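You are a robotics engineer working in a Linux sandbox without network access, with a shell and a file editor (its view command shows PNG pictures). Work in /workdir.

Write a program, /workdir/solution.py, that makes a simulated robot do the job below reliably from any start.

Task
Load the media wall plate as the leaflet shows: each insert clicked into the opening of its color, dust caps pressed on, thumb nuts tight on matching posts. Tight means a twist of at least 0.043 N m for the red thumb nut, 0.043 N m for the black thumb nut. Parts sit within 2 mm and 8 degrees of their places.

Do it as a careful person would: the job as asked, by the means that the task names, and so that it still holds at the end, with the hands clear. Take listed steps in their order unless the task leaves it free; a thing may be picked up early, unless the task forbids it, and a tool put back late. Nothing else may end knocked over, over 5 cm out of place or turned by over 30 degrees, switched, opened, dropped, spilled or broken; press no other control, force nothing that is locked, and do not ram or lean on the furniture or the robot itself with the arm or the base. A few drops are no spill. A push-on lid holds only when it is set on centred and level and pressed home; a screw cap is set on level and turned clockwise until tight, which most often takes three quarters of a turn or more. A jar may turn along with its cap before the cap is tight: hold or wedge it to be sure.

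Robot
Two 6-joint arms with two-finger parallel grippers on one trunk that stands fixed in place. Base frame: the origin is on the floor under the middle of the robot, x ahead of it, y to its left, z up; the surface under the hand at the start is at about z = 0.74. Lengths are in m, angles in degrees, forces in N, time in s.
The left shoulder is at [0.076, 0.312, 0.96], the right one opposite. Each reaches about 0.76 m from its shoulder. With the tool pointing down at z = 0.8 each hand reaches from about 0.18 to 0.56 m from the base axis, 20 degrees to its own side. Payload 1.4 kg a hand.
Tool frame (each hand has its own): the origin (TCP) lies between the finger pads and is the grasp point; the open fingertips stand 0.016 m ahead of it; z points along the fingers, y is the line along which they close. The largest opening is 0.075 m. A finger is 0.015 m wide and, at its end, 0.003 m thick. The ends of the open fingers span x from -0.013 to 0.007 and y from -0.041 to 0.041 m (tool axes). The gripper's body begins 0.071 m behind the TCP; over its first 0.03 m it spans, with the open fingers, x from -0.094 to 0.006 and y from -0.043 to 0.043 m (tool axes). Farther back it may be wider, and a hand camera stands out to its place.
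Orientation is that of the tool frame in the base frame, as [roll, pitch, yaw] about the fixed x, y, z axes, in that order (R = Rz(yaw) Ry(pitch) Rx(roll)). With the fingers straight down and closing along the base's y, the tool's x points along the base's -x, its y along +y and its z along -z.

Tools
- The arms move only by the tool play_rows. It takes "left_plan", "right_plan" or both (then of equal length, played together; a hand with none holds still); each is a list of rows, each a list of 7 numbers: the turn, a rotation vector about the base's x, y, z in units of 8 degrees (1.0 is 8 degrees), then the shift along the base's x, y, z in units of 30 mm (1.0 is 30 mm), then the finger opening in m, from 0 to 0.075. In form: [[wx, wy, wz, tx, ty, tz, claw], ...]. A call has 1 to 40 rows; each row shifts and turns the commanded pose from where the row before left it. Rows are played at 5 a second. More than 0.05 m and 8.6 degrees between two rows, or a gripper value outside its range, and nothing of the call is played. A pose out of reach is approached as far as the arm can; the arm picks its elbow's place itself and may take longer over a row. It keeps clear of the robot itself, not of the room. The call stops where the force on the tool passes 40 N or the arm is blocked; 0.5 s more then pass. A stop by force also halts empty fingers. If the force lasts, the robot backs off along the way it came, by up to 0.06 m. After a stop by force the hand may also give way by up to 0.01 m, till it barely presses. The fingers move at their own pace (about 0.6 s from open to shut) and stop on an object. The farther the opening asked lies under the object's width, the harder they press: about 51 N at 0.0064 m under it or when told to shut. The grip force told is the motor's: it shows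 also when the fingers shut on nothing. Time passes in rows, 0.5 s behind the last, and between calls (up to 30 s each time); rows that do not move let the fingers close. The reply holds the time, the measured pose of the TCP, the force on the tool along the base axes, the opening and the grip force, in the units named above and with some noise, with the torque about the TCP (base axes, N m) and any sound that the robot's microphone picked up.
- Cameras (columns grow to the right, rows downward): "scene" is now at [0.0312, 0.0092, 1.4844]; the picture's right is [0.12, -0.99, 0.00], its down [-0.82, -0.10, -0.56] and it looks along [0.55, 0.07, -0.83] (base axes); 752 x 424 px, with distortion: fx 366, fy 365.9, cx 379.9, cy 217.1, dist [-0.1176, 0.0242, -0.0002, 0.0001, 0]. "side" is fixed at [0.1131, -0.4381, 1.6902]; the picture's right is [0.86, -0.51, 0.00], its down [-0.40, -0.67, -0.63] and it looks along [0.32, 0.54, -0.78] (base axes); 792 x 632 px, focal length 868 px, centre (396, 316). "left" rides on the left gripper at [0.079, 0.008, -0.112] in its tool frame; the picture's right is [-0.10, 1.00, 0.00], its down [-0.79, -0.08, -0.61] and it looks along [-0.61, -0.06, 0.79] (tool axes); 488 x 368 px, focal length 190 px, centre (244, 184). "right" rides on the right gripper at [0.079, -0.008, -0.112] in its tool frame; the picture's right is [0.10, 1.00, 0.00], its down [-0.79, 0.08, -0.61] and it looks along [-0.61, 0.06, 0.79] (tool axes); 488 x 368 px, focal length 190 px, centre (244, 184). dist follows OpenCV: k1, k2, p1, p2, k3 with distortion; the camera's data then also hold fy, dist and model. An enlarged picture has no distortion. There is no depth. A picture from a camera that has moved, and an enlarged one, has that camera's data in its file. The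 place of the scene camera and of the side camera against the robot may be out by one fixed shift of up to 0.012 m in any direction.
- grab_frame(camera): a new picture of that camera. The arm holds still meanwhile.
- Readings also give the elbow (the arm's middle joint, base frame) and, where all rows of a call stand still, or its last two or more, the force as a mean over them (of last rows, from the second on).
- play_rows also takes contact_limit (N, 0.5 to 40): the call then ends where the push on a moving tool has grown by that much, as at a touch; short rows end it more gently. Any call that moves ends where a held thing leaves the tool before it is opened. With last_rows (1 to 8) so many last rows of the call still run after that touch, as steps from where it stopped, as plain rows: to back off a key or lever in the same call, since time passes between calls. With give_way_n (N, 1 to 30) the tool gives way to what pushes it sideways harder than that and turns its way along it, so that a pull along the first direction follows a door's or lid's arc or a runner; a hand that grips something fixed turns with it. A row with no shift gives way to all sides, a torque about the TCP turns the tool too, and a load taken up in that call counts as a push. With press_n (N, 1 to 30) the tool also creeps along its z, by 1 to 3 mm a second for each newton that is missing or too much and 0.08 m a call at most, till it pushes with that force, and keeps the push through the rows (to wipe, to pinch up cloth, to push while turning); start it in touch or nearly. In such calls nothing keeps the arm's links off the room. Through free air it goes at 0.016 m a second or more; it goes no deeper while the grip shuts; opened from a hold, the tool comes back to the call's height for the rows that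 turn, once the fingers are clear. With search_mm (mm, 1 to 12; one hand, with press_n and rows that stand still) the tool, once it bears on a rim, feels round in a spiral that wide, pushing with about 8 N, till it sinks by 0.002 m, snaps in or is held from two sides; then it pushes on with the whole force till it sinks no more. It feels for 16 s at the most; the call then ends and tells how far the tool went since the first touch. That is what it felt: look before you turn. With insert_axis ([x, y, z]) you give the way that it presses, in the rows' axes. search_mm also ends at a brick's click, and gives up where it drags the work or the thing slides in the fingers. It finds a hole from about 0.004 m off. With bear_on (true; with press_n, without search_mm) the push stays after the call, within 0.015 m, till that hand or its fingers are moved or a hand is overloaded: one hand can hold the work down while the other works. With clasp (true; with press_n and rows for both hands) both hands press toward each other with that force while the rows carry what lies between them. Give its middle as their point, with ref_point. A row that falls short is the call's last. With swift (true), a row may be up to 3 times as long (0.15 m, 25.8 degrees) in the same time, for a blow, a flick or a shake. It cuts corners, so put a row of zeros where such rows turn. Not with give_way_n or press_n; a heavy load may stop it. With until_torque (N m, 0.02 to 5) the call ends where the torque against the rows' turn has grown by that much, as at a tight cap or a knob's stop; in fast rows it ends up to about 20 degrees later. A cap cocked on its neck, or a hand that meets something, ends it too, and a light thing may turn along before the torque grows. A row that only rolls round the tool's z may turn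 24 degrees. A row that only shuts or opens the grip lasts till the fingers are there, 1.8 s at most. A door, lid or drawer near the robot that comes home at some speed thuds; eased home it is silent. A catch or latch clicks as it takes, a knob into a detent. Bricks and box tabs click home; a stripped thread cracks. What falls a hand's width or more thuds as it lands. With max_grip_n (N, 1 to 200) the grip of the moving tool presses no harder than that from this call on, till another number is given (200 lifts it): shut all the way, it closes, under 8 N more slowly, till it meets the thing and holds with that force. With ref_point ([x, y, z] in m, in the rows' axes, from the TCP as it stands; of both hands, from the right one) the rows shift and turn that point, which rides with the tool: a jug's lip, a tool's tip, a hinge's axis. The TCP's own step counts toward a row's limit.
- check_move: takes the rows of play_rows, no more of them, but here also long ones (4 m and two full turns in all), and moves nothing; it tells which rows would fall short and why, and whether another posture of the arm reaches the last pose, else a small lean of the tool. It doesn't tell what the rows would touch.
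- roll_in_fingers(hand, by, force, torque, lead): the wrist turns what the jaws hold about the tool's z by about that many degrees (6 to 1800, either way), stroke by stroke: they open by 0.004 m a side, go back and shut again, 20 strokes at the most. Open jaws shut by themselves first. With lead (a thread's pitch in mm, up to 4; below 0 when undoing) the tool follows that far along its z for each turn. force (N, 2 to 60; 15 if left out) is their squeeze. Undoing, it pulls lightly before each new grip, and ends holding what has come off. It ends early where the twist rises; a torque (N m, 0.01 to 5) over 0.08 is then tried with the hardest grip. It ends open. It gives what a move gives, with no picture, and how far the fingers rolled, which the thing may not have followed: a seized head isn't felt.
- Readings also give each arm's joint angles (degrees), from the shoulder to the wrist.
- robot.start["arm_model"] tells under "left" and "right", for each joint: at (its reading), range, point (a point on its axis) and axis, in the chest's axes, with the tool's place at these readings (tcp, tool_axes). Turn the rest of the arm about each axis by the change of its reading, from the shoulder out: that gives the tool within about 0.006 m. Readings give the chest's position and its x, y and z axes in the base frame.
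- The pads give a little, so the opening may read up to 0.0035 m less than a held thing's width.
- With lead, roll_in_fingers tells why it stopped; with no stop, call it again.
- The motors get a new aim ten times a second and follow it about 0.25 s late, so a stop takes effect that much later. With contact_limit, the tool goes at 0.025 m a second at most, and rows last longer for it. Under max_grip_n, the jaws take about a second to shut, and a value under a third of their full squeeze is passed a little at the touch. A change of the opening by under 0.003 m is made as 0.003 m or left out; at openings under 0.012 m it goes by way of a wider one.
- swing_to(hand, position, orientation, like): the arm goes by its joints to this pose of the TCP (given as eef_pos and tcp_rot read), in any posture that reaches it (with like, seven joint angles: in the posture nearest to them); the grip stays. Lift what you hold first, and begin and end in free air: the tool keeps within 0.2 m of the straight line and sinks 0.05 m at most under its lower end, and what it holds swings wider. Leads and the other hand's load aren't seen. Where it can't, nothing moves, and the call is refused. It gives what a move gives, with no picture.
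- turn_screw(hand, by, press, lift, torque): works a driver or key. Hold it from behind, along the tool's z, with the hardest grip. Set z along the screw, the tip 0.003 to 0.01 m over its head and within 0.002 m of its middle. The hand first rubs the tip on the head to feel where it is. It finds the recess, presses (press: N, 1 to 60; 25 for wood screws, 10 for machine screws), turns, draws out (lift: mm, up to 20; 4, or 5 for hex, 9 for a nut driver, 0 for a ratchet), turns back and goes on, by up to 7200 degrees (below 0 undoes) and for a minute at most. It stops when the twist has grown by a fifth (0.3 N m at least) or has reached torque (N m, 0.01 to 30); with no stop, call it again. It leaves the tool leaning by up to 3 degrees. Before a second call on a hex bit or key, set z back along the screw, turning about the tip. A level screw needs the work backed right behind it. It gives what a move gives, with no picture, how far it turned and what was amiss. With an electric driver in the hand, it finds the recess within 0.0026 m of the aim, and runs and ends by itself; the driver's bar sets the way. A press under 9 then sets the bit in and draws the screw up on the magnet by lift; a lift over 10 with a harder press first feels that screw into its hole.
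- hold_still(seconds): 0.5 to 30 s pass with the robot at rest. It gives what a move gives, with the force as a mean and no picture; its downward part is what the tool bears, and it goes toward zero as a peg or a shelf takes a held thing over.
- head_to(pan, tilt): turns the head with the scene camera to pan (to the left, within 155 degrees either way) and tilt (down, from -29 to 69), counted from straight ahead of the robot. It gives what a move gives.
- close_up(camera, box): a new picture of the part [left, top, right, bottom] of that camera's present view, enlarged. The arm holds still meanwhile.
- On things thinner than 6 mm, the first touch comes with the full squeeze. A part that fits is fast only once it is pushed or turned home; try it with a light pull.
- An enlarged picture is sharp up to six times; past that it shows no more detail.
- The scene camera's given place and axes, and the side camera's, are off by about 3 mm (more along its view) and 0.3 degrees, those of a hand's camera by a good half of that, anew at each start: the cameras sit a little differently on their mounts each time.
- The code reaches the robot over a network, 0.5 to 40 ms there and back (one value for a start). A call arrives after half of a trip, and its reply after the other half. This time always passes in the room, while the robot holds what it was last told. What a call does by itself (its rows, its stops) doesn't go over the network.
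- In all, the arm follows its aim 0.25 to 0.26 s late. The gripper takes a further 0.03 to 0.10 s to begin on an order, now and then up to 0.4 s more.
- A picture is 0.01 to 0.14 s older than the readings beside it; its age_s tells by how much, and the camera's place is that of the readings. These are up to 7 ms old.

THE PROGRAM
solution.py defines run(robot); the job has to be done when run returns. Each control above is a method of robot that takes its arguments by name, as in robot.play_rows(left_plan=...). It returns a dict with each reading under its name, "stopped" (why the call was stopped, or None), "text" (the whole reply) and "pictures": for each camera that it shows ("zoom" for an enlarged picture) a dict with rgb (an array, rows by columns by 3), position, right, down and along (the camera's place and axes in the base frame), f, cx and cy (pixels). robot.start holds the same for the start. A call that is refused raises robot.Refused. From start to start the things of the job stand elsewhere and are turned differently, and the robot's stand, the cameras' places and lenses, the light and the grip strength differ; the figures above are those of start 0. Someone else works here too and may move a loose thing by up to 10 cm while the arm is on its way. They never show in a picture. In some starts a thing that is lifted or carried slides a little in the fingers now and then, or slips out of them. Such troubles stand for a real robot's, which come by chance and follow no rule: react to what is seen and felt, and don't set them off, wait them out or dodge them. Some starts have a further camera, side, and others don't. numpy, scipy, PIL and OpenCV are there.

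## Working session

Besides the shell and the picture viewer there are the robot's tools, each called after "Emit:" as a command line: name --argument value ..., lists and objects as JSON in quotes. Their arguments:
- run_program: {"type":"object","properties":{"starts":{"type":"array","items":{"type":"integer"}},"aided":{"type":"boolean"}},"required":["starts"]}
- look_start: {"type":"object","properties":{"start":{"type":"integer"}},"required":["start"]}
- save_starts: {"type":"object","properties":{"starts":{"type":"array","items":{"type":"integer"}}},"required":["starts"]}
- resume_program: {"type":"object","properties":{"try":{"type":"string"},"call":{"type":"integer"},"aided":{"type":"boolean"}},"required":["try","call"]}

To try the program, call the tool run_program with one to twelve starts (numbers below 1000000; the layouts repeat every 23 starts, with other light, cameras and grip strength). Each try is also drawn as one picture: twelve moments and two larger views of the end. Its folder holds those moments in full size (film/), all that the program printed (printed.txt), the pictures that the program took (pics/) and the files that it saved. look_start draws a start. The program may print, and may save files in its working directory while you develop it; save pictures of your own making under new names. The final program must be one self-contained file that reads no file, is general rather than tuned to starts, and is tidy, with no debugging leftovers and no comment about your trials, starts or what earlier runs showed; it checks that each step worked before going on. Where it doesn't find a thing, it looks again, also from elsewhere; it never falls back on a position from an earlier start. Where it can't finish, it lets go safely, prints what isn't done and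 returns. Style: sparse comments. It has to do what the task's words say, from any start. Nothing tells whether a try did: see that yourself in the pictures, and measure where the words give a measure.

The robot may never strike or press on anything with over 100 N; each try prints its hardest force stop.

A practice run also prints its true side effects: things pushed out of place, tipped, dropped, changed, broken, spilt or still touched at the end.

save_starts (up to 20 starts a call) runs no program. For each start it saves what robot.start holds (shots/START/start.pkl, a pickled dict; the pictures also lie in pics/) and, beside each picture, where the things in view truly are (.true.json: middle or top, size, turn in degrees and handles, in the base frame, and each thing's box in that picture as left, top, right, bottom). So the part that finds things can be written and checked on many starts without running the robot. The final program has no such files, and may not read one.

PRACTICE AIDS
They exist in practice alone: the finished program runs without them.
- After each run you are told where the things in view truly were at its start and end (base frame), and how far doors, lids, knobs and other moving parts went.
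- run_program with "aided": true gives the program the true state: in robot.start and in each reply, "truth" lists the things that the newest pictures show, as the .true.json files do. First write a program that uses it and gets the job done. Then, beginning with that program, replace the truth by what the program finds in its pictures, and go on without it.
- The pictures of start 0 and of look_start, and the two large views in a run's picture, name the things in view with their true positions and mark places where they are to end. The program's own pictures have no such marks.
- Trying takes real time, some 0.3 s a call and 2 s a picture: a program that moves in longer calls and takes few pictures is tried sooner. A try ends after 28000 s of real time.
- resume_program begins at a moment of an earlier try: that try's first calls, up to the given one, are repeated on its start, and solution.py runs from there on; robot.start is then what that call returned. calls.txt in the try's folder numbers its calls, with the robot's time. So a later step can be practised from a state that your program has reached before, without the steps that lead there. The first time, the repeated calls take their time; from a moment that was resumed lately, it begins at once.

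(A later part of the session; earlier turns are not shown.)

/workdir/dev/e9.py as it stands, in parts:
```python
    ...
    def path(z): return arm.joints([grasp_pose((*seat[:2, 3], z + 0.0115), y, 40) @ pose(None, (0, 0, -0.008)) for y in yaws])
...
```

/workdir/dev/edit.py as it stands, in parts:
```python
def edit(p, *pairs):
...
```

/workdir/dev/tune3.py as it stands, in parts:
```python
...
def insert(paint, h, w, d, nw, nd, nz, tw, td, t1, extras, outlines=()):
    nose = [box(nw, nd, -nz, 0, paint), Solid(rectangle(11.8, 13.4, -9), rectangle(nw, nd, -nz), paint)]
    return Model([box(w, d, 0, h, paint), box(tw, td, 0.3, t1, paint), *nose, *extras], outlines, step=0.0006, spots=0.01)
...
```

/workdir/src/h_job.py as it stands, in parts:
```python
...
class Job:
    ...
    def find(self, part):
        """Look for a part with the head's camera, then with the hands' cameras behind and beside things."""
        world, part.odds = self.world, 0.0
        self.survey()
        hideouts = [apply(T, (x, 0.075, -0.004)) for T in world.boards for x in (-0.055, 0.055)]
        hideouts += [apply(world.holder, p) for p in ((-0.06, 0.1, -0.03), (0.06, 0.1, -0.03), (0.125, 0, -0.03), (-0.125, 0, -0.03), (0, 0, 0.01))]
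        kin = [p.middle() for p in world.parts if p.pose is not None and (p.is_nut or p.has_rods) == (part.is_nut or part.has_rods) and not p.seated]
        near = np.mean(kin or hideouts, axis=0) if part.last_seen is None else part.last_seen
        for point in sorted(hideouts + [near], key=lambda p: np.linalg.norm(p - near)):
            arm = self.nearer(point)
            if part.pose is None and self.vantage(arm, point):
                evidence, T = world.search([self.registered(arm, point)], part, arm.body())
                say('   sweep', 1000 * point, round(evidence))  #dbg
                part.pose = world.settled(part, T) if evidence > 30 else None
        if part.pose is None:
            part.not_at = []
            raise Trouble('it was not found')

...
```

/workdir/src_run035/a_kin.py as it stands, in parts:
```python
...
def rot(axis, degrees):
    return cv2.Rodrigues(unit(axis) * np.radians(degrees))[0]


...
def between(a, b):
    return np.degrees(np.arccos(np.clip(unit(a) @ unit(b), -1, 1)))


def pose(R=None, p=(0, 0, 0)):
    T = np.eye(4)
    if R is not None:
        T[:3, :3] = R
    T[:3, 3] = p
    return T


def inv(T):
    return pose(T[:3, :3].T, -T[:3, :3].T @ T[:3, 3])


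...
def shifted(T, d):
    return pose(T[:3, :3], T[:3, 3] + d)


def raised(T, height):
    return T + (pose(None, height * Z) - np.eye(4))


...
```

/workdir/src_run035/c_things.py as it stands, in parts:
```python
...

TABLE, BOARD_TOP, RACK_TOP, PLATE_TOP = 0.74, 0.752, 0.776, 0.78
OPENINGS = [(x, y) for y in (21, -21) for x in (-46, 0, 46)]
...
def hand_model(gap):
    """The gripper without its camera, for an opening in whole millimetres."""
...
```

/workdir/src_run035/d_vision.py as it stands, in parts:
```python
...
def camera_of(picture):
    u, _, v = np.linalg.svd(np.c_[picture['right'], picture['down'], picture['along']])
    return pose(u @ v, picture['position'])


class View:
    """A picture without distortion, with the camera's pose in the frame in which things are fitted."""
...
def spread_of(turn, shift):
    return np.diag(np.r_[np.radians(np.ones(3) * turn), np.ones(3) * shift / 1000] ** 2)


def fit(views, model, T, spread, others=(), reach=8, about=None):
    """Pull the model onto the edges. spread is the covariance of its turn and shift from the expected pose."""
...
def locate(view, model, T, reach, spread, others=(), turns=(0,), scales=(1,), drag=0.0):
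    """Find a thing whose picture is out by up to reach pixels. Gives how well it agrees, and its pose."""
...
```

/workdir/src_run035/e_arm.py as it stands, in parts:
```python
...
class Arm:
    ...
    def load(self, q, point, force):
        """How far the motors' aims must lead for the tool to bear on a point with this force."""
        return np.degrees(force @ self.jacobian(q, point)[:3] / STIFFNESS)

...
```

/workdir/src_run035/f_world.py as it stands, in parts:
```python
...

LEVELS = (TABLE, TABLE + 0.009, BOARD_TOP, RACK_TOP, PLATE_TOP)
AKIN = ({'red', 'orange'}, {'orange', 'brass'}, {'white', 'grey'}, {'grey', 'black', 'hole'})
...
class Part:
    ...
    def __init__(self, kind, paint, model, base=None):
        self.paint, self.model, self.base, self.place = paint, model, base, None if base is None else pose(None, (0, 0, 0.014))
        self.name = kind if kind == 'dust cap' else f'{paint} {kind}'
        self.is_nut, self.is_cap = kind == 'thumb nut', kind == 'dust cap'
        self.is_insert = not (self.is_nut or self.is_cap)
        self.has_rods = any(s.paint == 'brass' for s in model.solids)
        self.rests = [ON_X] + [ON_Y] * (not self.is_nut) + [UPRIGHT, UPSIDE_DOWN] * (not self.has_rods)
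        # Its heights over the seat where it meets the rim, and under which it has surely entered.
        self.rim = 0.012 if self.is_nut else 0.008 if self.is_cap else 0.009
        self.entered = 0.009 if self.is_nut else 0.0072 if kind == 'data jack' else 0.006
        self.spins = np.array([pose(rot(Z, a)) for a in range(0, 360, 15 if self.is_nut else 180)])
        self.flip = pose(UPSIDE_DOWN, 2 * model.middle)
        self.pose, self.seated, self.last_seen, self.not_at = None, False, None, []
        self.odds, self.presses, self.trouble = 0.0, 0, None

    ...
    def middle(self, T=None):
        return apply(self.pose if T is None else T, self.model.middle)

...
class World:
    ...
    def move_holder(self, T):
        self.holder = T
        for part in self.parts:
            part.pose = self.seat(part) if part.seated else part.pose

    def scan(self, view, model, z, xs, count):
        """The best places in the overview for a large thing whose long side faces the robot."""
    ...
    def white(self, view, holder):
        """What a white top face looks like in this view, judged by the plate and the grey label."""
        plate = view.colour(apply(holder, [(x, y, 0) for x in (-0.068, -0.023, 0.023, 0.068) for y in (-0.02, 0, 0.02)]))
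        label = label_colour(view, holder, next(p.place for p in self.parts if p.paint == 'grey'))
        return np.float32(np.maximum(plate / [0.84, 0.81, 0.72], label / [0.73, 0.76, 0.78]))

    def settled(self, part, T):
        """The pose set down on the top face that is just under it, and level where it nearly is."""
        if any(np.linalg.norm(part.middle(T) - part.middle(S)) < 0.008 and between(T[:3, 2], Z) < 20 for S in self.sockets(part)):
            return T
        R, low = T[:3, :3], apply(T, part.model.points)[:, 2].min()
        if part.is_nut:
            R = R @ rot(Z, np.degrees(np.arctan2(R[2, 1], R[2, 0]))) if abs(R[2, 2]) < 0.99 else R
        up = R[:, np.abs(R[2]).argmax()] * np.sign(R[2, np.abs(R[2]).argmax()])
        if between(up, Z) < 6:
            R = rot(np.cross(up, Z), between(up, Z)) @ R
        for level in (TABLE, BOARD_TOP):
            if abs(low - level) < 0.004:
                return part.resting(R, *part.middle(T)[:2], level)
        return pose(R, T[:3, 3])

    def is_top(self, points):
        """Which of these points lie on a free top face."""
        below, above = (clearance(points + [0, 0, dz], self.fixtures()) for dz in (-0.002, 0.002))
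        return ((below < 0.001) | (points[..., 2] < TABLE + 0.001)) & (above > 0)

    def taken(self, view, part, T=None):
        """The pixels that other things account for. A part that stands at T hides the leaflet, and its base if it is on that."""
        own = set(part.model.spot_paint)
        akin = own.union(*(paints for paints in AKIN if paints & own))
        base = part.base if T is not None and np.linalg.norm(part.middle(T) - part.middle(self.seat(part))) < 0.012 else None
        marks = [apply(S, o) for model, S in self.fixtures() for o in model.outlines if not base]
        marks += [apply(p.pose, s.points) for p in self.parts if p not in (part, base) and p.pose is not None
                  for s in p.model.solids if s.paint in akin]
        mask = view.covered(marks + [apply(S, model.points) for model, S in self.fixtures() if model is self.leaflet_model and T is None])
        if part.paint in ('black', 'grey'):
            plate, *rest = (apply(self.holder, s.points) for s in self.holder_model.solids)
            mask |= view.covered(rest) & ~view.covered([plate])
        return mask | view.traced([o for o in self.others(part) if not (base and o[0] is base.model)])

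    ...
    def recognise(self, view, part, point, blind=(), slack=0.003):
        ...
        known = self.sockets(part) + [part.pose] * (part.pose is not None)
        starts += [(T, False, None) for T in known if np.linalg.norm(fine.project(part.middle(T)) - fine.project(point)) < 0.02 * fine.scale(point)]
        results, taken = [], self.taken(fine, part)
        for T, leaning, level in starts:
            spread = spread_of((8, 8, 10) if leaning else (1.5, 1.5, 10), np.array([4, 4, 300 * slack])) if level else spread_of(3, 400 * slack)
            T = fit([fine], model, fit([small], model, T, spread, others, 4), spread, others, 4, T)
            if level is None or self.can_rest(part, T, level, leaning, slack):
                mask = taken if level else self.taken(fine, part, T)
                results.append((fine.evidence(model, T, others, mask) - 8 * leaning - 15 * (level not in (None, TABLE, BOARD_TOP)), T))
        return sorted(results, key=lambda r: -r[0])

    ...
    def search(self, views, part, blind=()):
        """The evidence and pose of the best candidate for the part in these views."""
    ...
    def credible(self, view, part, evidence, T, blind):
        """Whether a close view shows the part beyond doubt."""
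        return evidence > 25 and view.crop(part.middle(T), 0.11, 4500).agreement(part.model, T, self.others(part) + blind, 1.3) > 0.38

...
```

View /tmp/m.png

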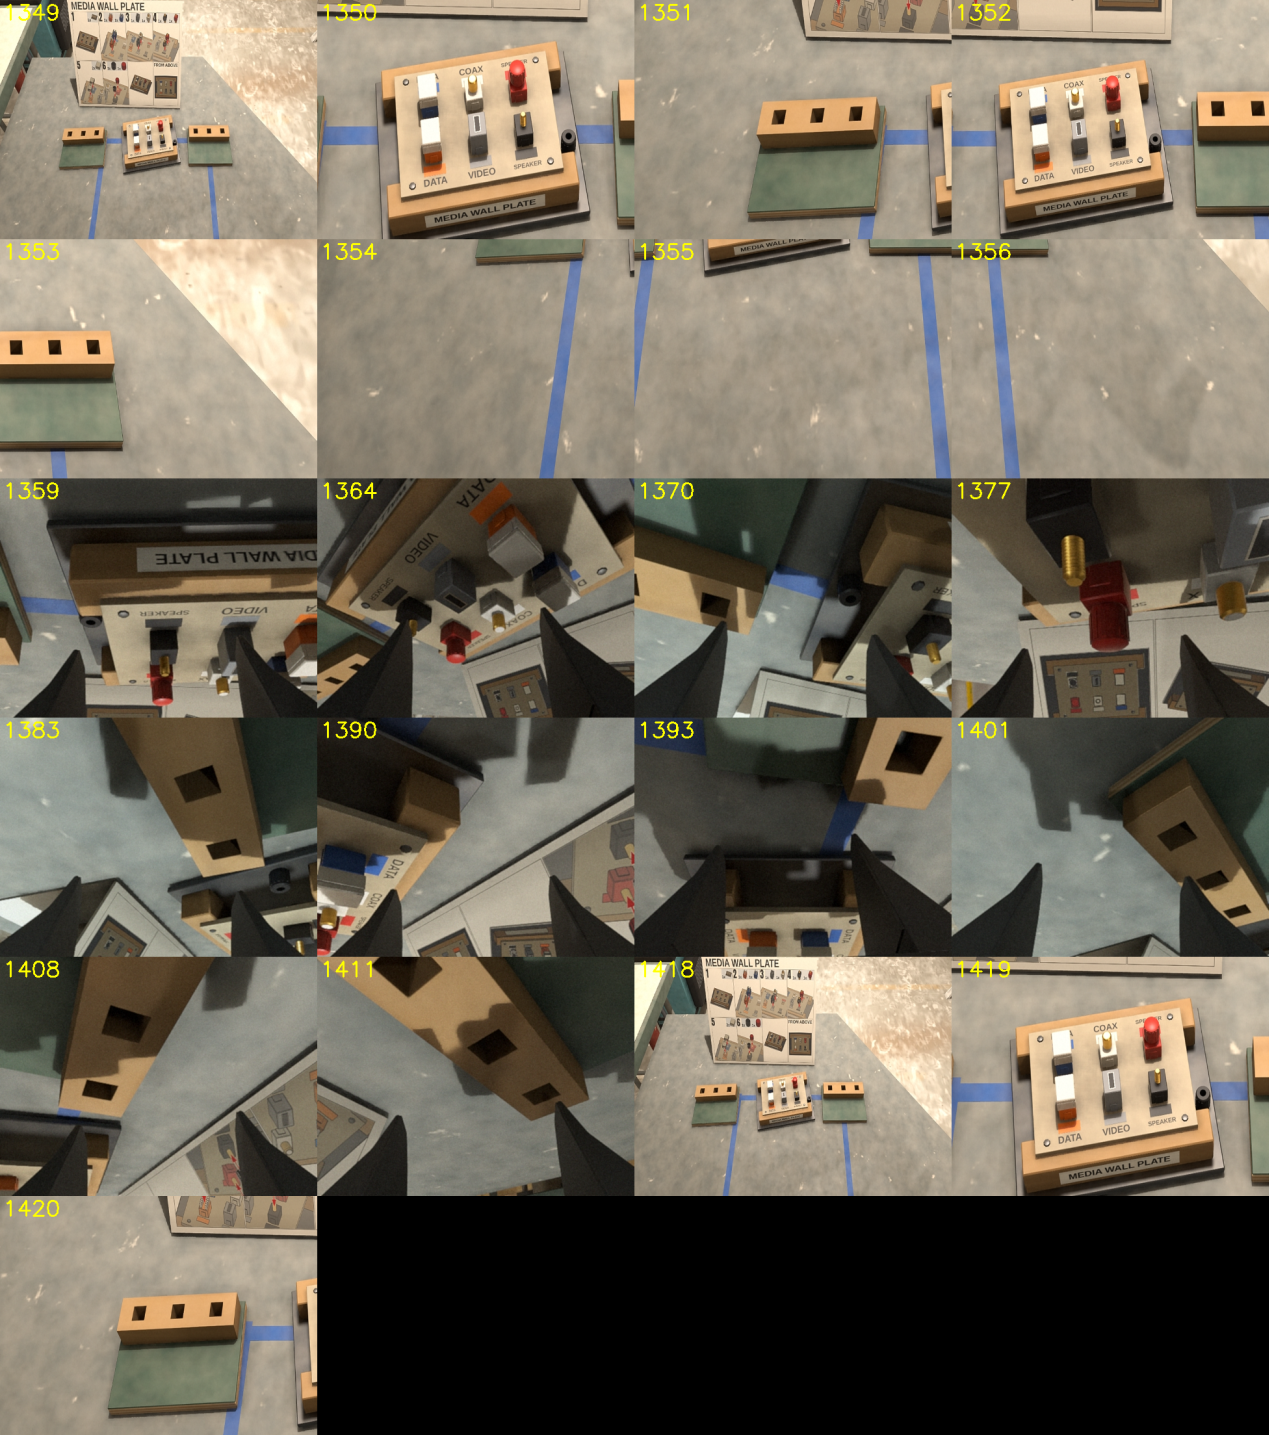

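```bash
cd /workdir && cat > /tmp/e.py <<'EOF'
import sys; sys.path.insert(0, 'dev')
from edit import edit
edit('src/c_things.py', ("TABLE, BOARD_TOP, RACK_TOP, PLATE_TOP = 0.74, 0.752, 0.776, 0.78", "TABLE, BASE_TOP, BOARD_TOP, RACK_TOP, PLATE_TOP = 0.74, 0.749, 0.752, 0.776, 0.78"))
edit('src/f_world.py',
("LEVELS = (TABLE, TABLE + 0.009, BOARD_TOP,", "LEVELS = (TABLE, BASE_TOP, BOARD_TOP,"),
("self.odds, self.presses, self.trouble = 0.0, 0, None", "self.odds, self.presses, self.trouble, self.lost = 0.0, 0, None, False"),
("        if part.paint in ('black', 'grey'):\n", "        if part.paint in ('black', 'grey') and not part.lost:  # The holder's dark base is searched last, as it passes for these.\n"),
("        for level in (TABLE, BOARD_TOP):\n", "        for level in (BASE_TOP,) if self.is_top(np.array([[*part.middle(T)[:2], BASE_TOP]]))[0] else (TABLE, BOARD_TOP):\n"),
("15 * (level not in (None, TABLE, BOARD_TOP))", "15 * (level not in (None, TABLE, BOARD_TOP) and not part.lost)"),
)
edit('src/h_job.py', ("            part.not_at = []\n", "            part.not_at, part.lost = [], True\n"))
EOF
python3 /tmp/e.py; cat > dev/t_lost.py <<'EOF'
import sys; sys.path.insert(0, 'dev')
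from u import *
D = 'runs/035_start92/pics/'
def pic(n):
    p = json.load(open(f'{D}{n}_zoom.json')); p['rgb'] = cv2.imread(f'{D}{n}_zoom.png')[..., ::-1].copy(); return p
w = World(); cam = camera_of(pic(1349)); over = View(pic(1349), cam)
T = w.scan(over, w.holder_model, PLATE_TOP, (0.45, 0.6), 1)[0]; close = View(pic(1350), cam)
for reach in (10, 4): T = fit([close], w.holder_model, T, spread_of((0.3, 0.3, 3), 15), (), reach)
for p, i in zip(w.parts[:6], (0, 3, 1, 4, 2, 5)): p.place = pose(None, np.r_[OPENINGS[i], 0] / 1000)
over.camera = cam = raised(cam, PLATE_TOP - T[2, 3]); white = w.white(close, T) if 0 else w.white(View(pic(1350), camera_of(pic(1350))), T)
for p in w.parts[:9]: p.seated = True
w.move_holder(pose(rot(Z, np.degrees(np.arctan2(T[1, 0], T[0, 0]))), (*T[:2, 3], PLATE_TOP)))
tiles = [View(pic(n), cam, white) for n in range(1351, 1357)]
w.boards = [fit(tiles, w.board_model, T, spread_of((0.1, 0.1, 2), np.array([4, 4, 0.5])), (), 6) for T in w.scan(over, w.board_model, BOARD_TOP, (0.45, 0.6), 2)]
w.leaflet = w.scan(over, w.leaflet_model, TABLE, (0.72,), 1)[0]
nut = w.parts[9]; shift = w.holder[:3, 3] - [0.55, 0.063, 0.78]; true = np.array([0.546, -0.032, 0.757]) + shift; nut.last_seen = true + [0, 0.02, -0.007]
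ims = []
for nut.lost in (False, True):
    e, T = w.search(tiles, nut)
    print('scene lost', nut.lost, round(e), T is not None and (np.round(1000 * (nut.middle(w.settled(nut, T)) - true), 1), round(between(T[:3, 2], Z))))
    for n in (1359, 1370, 1383, 1364, 1390, 1393, 1401, 1408):
        v = View(pic(n), shifted(camera_of(pic(n)), shift), (200, 200, 195), True)
        s, H = locate(v, w.holder_model, w.holder, 100, spread_of(5, 20), (), (-4, 0, 4), (0.9, 0.95, 1, 1.05, 1.1))
        if s > 0.3: v.camera = w.holder @ inv(H) @ v.camera
        tool = v.camera @ inv(pose(np.array([[-0.10, 1, 0], [-0.79, -0.08, -0.61], [-0.61, -0.06, 0.79]]).T if n in (1364, 1390, 1393, 1401) else np.array([[0.10, 1, 0], [-0.79, 0.08, -0.61], [-0.61, 0.06, 0.79]]).T, (0.079, 0.008 if n in (1364, 1390, 1393, 1401) else -0.008, -0.112)))
        body = [(hand_model(75), tool)]
        e, T = w.search([v], nut, body)
        print('  ', n, round(s, 2), round(e), T is not None and (np.round(1000 * (nut.middle(T) - true), 1), round(between(T[:3, 2], Z)), w.credible(v, nut, e, T, body)))
pickle.dump((w.holder, w.boards, w.leaflet, true), open('/tmp/w92.pkl', 'wb'))
EOF
python3 dev/t_lost.py
```

```text
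scene lost False 0 False
   1359 0.49 2 (array([-98.8,  59.6,  -8.9]), 0, np.False_)
   1370 0.45 14 (array([102.4, -72.6,  -8.7]), 1, np.False_)
   1383 0.41 13 (array([  70.3, -118.7,   -8.8]), 89, np.False_)
   1364 0.45 17 (array([ 58. , -43.5,  -9.2]), 90, np.False_)
   1390 0.36 19 (array([93.4, 58.5,  2.9]), 90, np.False_)
   1393 0.34 15 (array([-96.2, 138.8,  -8.9]), 90, np.False_)
   1401 0.16 5 (array([ 80.8, -48.4,  -8.6]), 90, np.False_)
   1408 0.46 0 (array([-0.4, 91.4, -8.9]), 180, np.False_)
scene lost True 89 (array([0.4, 0.2, 0.1]), 179)
   1359 0.49 39 (array([-0.3,  0. , -0. ]), 180, True)
   1370 0.45 55 (array([-0. ,  0.2, -0.1]), 180, True)
   1383 0.41 100 (array([-0. ,  2.7, -0.4]), 180, True)
   1364 0.45 15 (array([118.6, 109.3,  -9.1]), 90, np.False_)
   1390 0.36 20 (array([92.7, 59.5,  3.1]), 90, np.False_)
   1393 0.34 18 (array([  3.9, 192.7,  -8.7]), 0, np.False_)
   1401 0.16 5 (array([ 80.8, -48.4,  -8.6]), 90, np.False_)
   1408 0.46 0 False
```

```bash
cd /workdir && cmp solution.py final_run035.py && echo same && wc -l solution.py && diff -r src src_run035
```

```text
same
1952 solution.py
diff -r src/c_things.py src_run035/c_things.py
5c5
< TABLE, BASE_TOP, BOARD_TOP, RACK_TOP, PLATE_TOP = 0.74, 0.749, 0.752, 0.776, 0.78
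---
> TABLE, BOARD_TOP, RACK_TOP, PLATE_TOP = 0.74, 0.752, 0.776, 0.78
diff -r src/f_world.py src_run035/f_world.py
5c5
< LEVELS = (TABLE, BASE_TOP, BOARD_TOP, RACK_TOP, PLATE_TOP)
---
> LEVELS = (TABLE, TABLE + 0.009, BOARD_TOP, RACK_TOP, PLATE_TOP)
34c34
<         self.odds, self.presses, self.trouble, self.lost = 0.0, 0, None, False
---
>         self.odds, self.presses, self.trouble = 0.0, 0, None
152c152
<         for level in (BASE_TOP,) if self.is_top(np.array([[*part.middle(T)[:2], BASE_TOP]]))[0] else (TABLE, BOARD_TOP):
---
>         for level in (TABLE, BOARD_TOP):
171c171
<         if part.paint in ('black', 'grey') and not part.lost:  # The holder's dark base is searched last, as it passes for these.
---
>         if part.paint in ('black', 'grey'):
244c244
<                 results.append((fine.evidence(model, T, others, mask) - 8 * leaning - 15 * (level not in (None, TABLE, BOARD_TOP) and not part.lost), T))
---
>                 results.append((fine.evidence(model, T, others, mask) - 8 * leaning - 15 * (level not in (None, TABLE, BOARD_TOP)), T))
diff -r src/h_job.py src_run035/h_job.py
212c212
<             part.not_at, part.lost = [], True
---
>             part.not_at = []
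```

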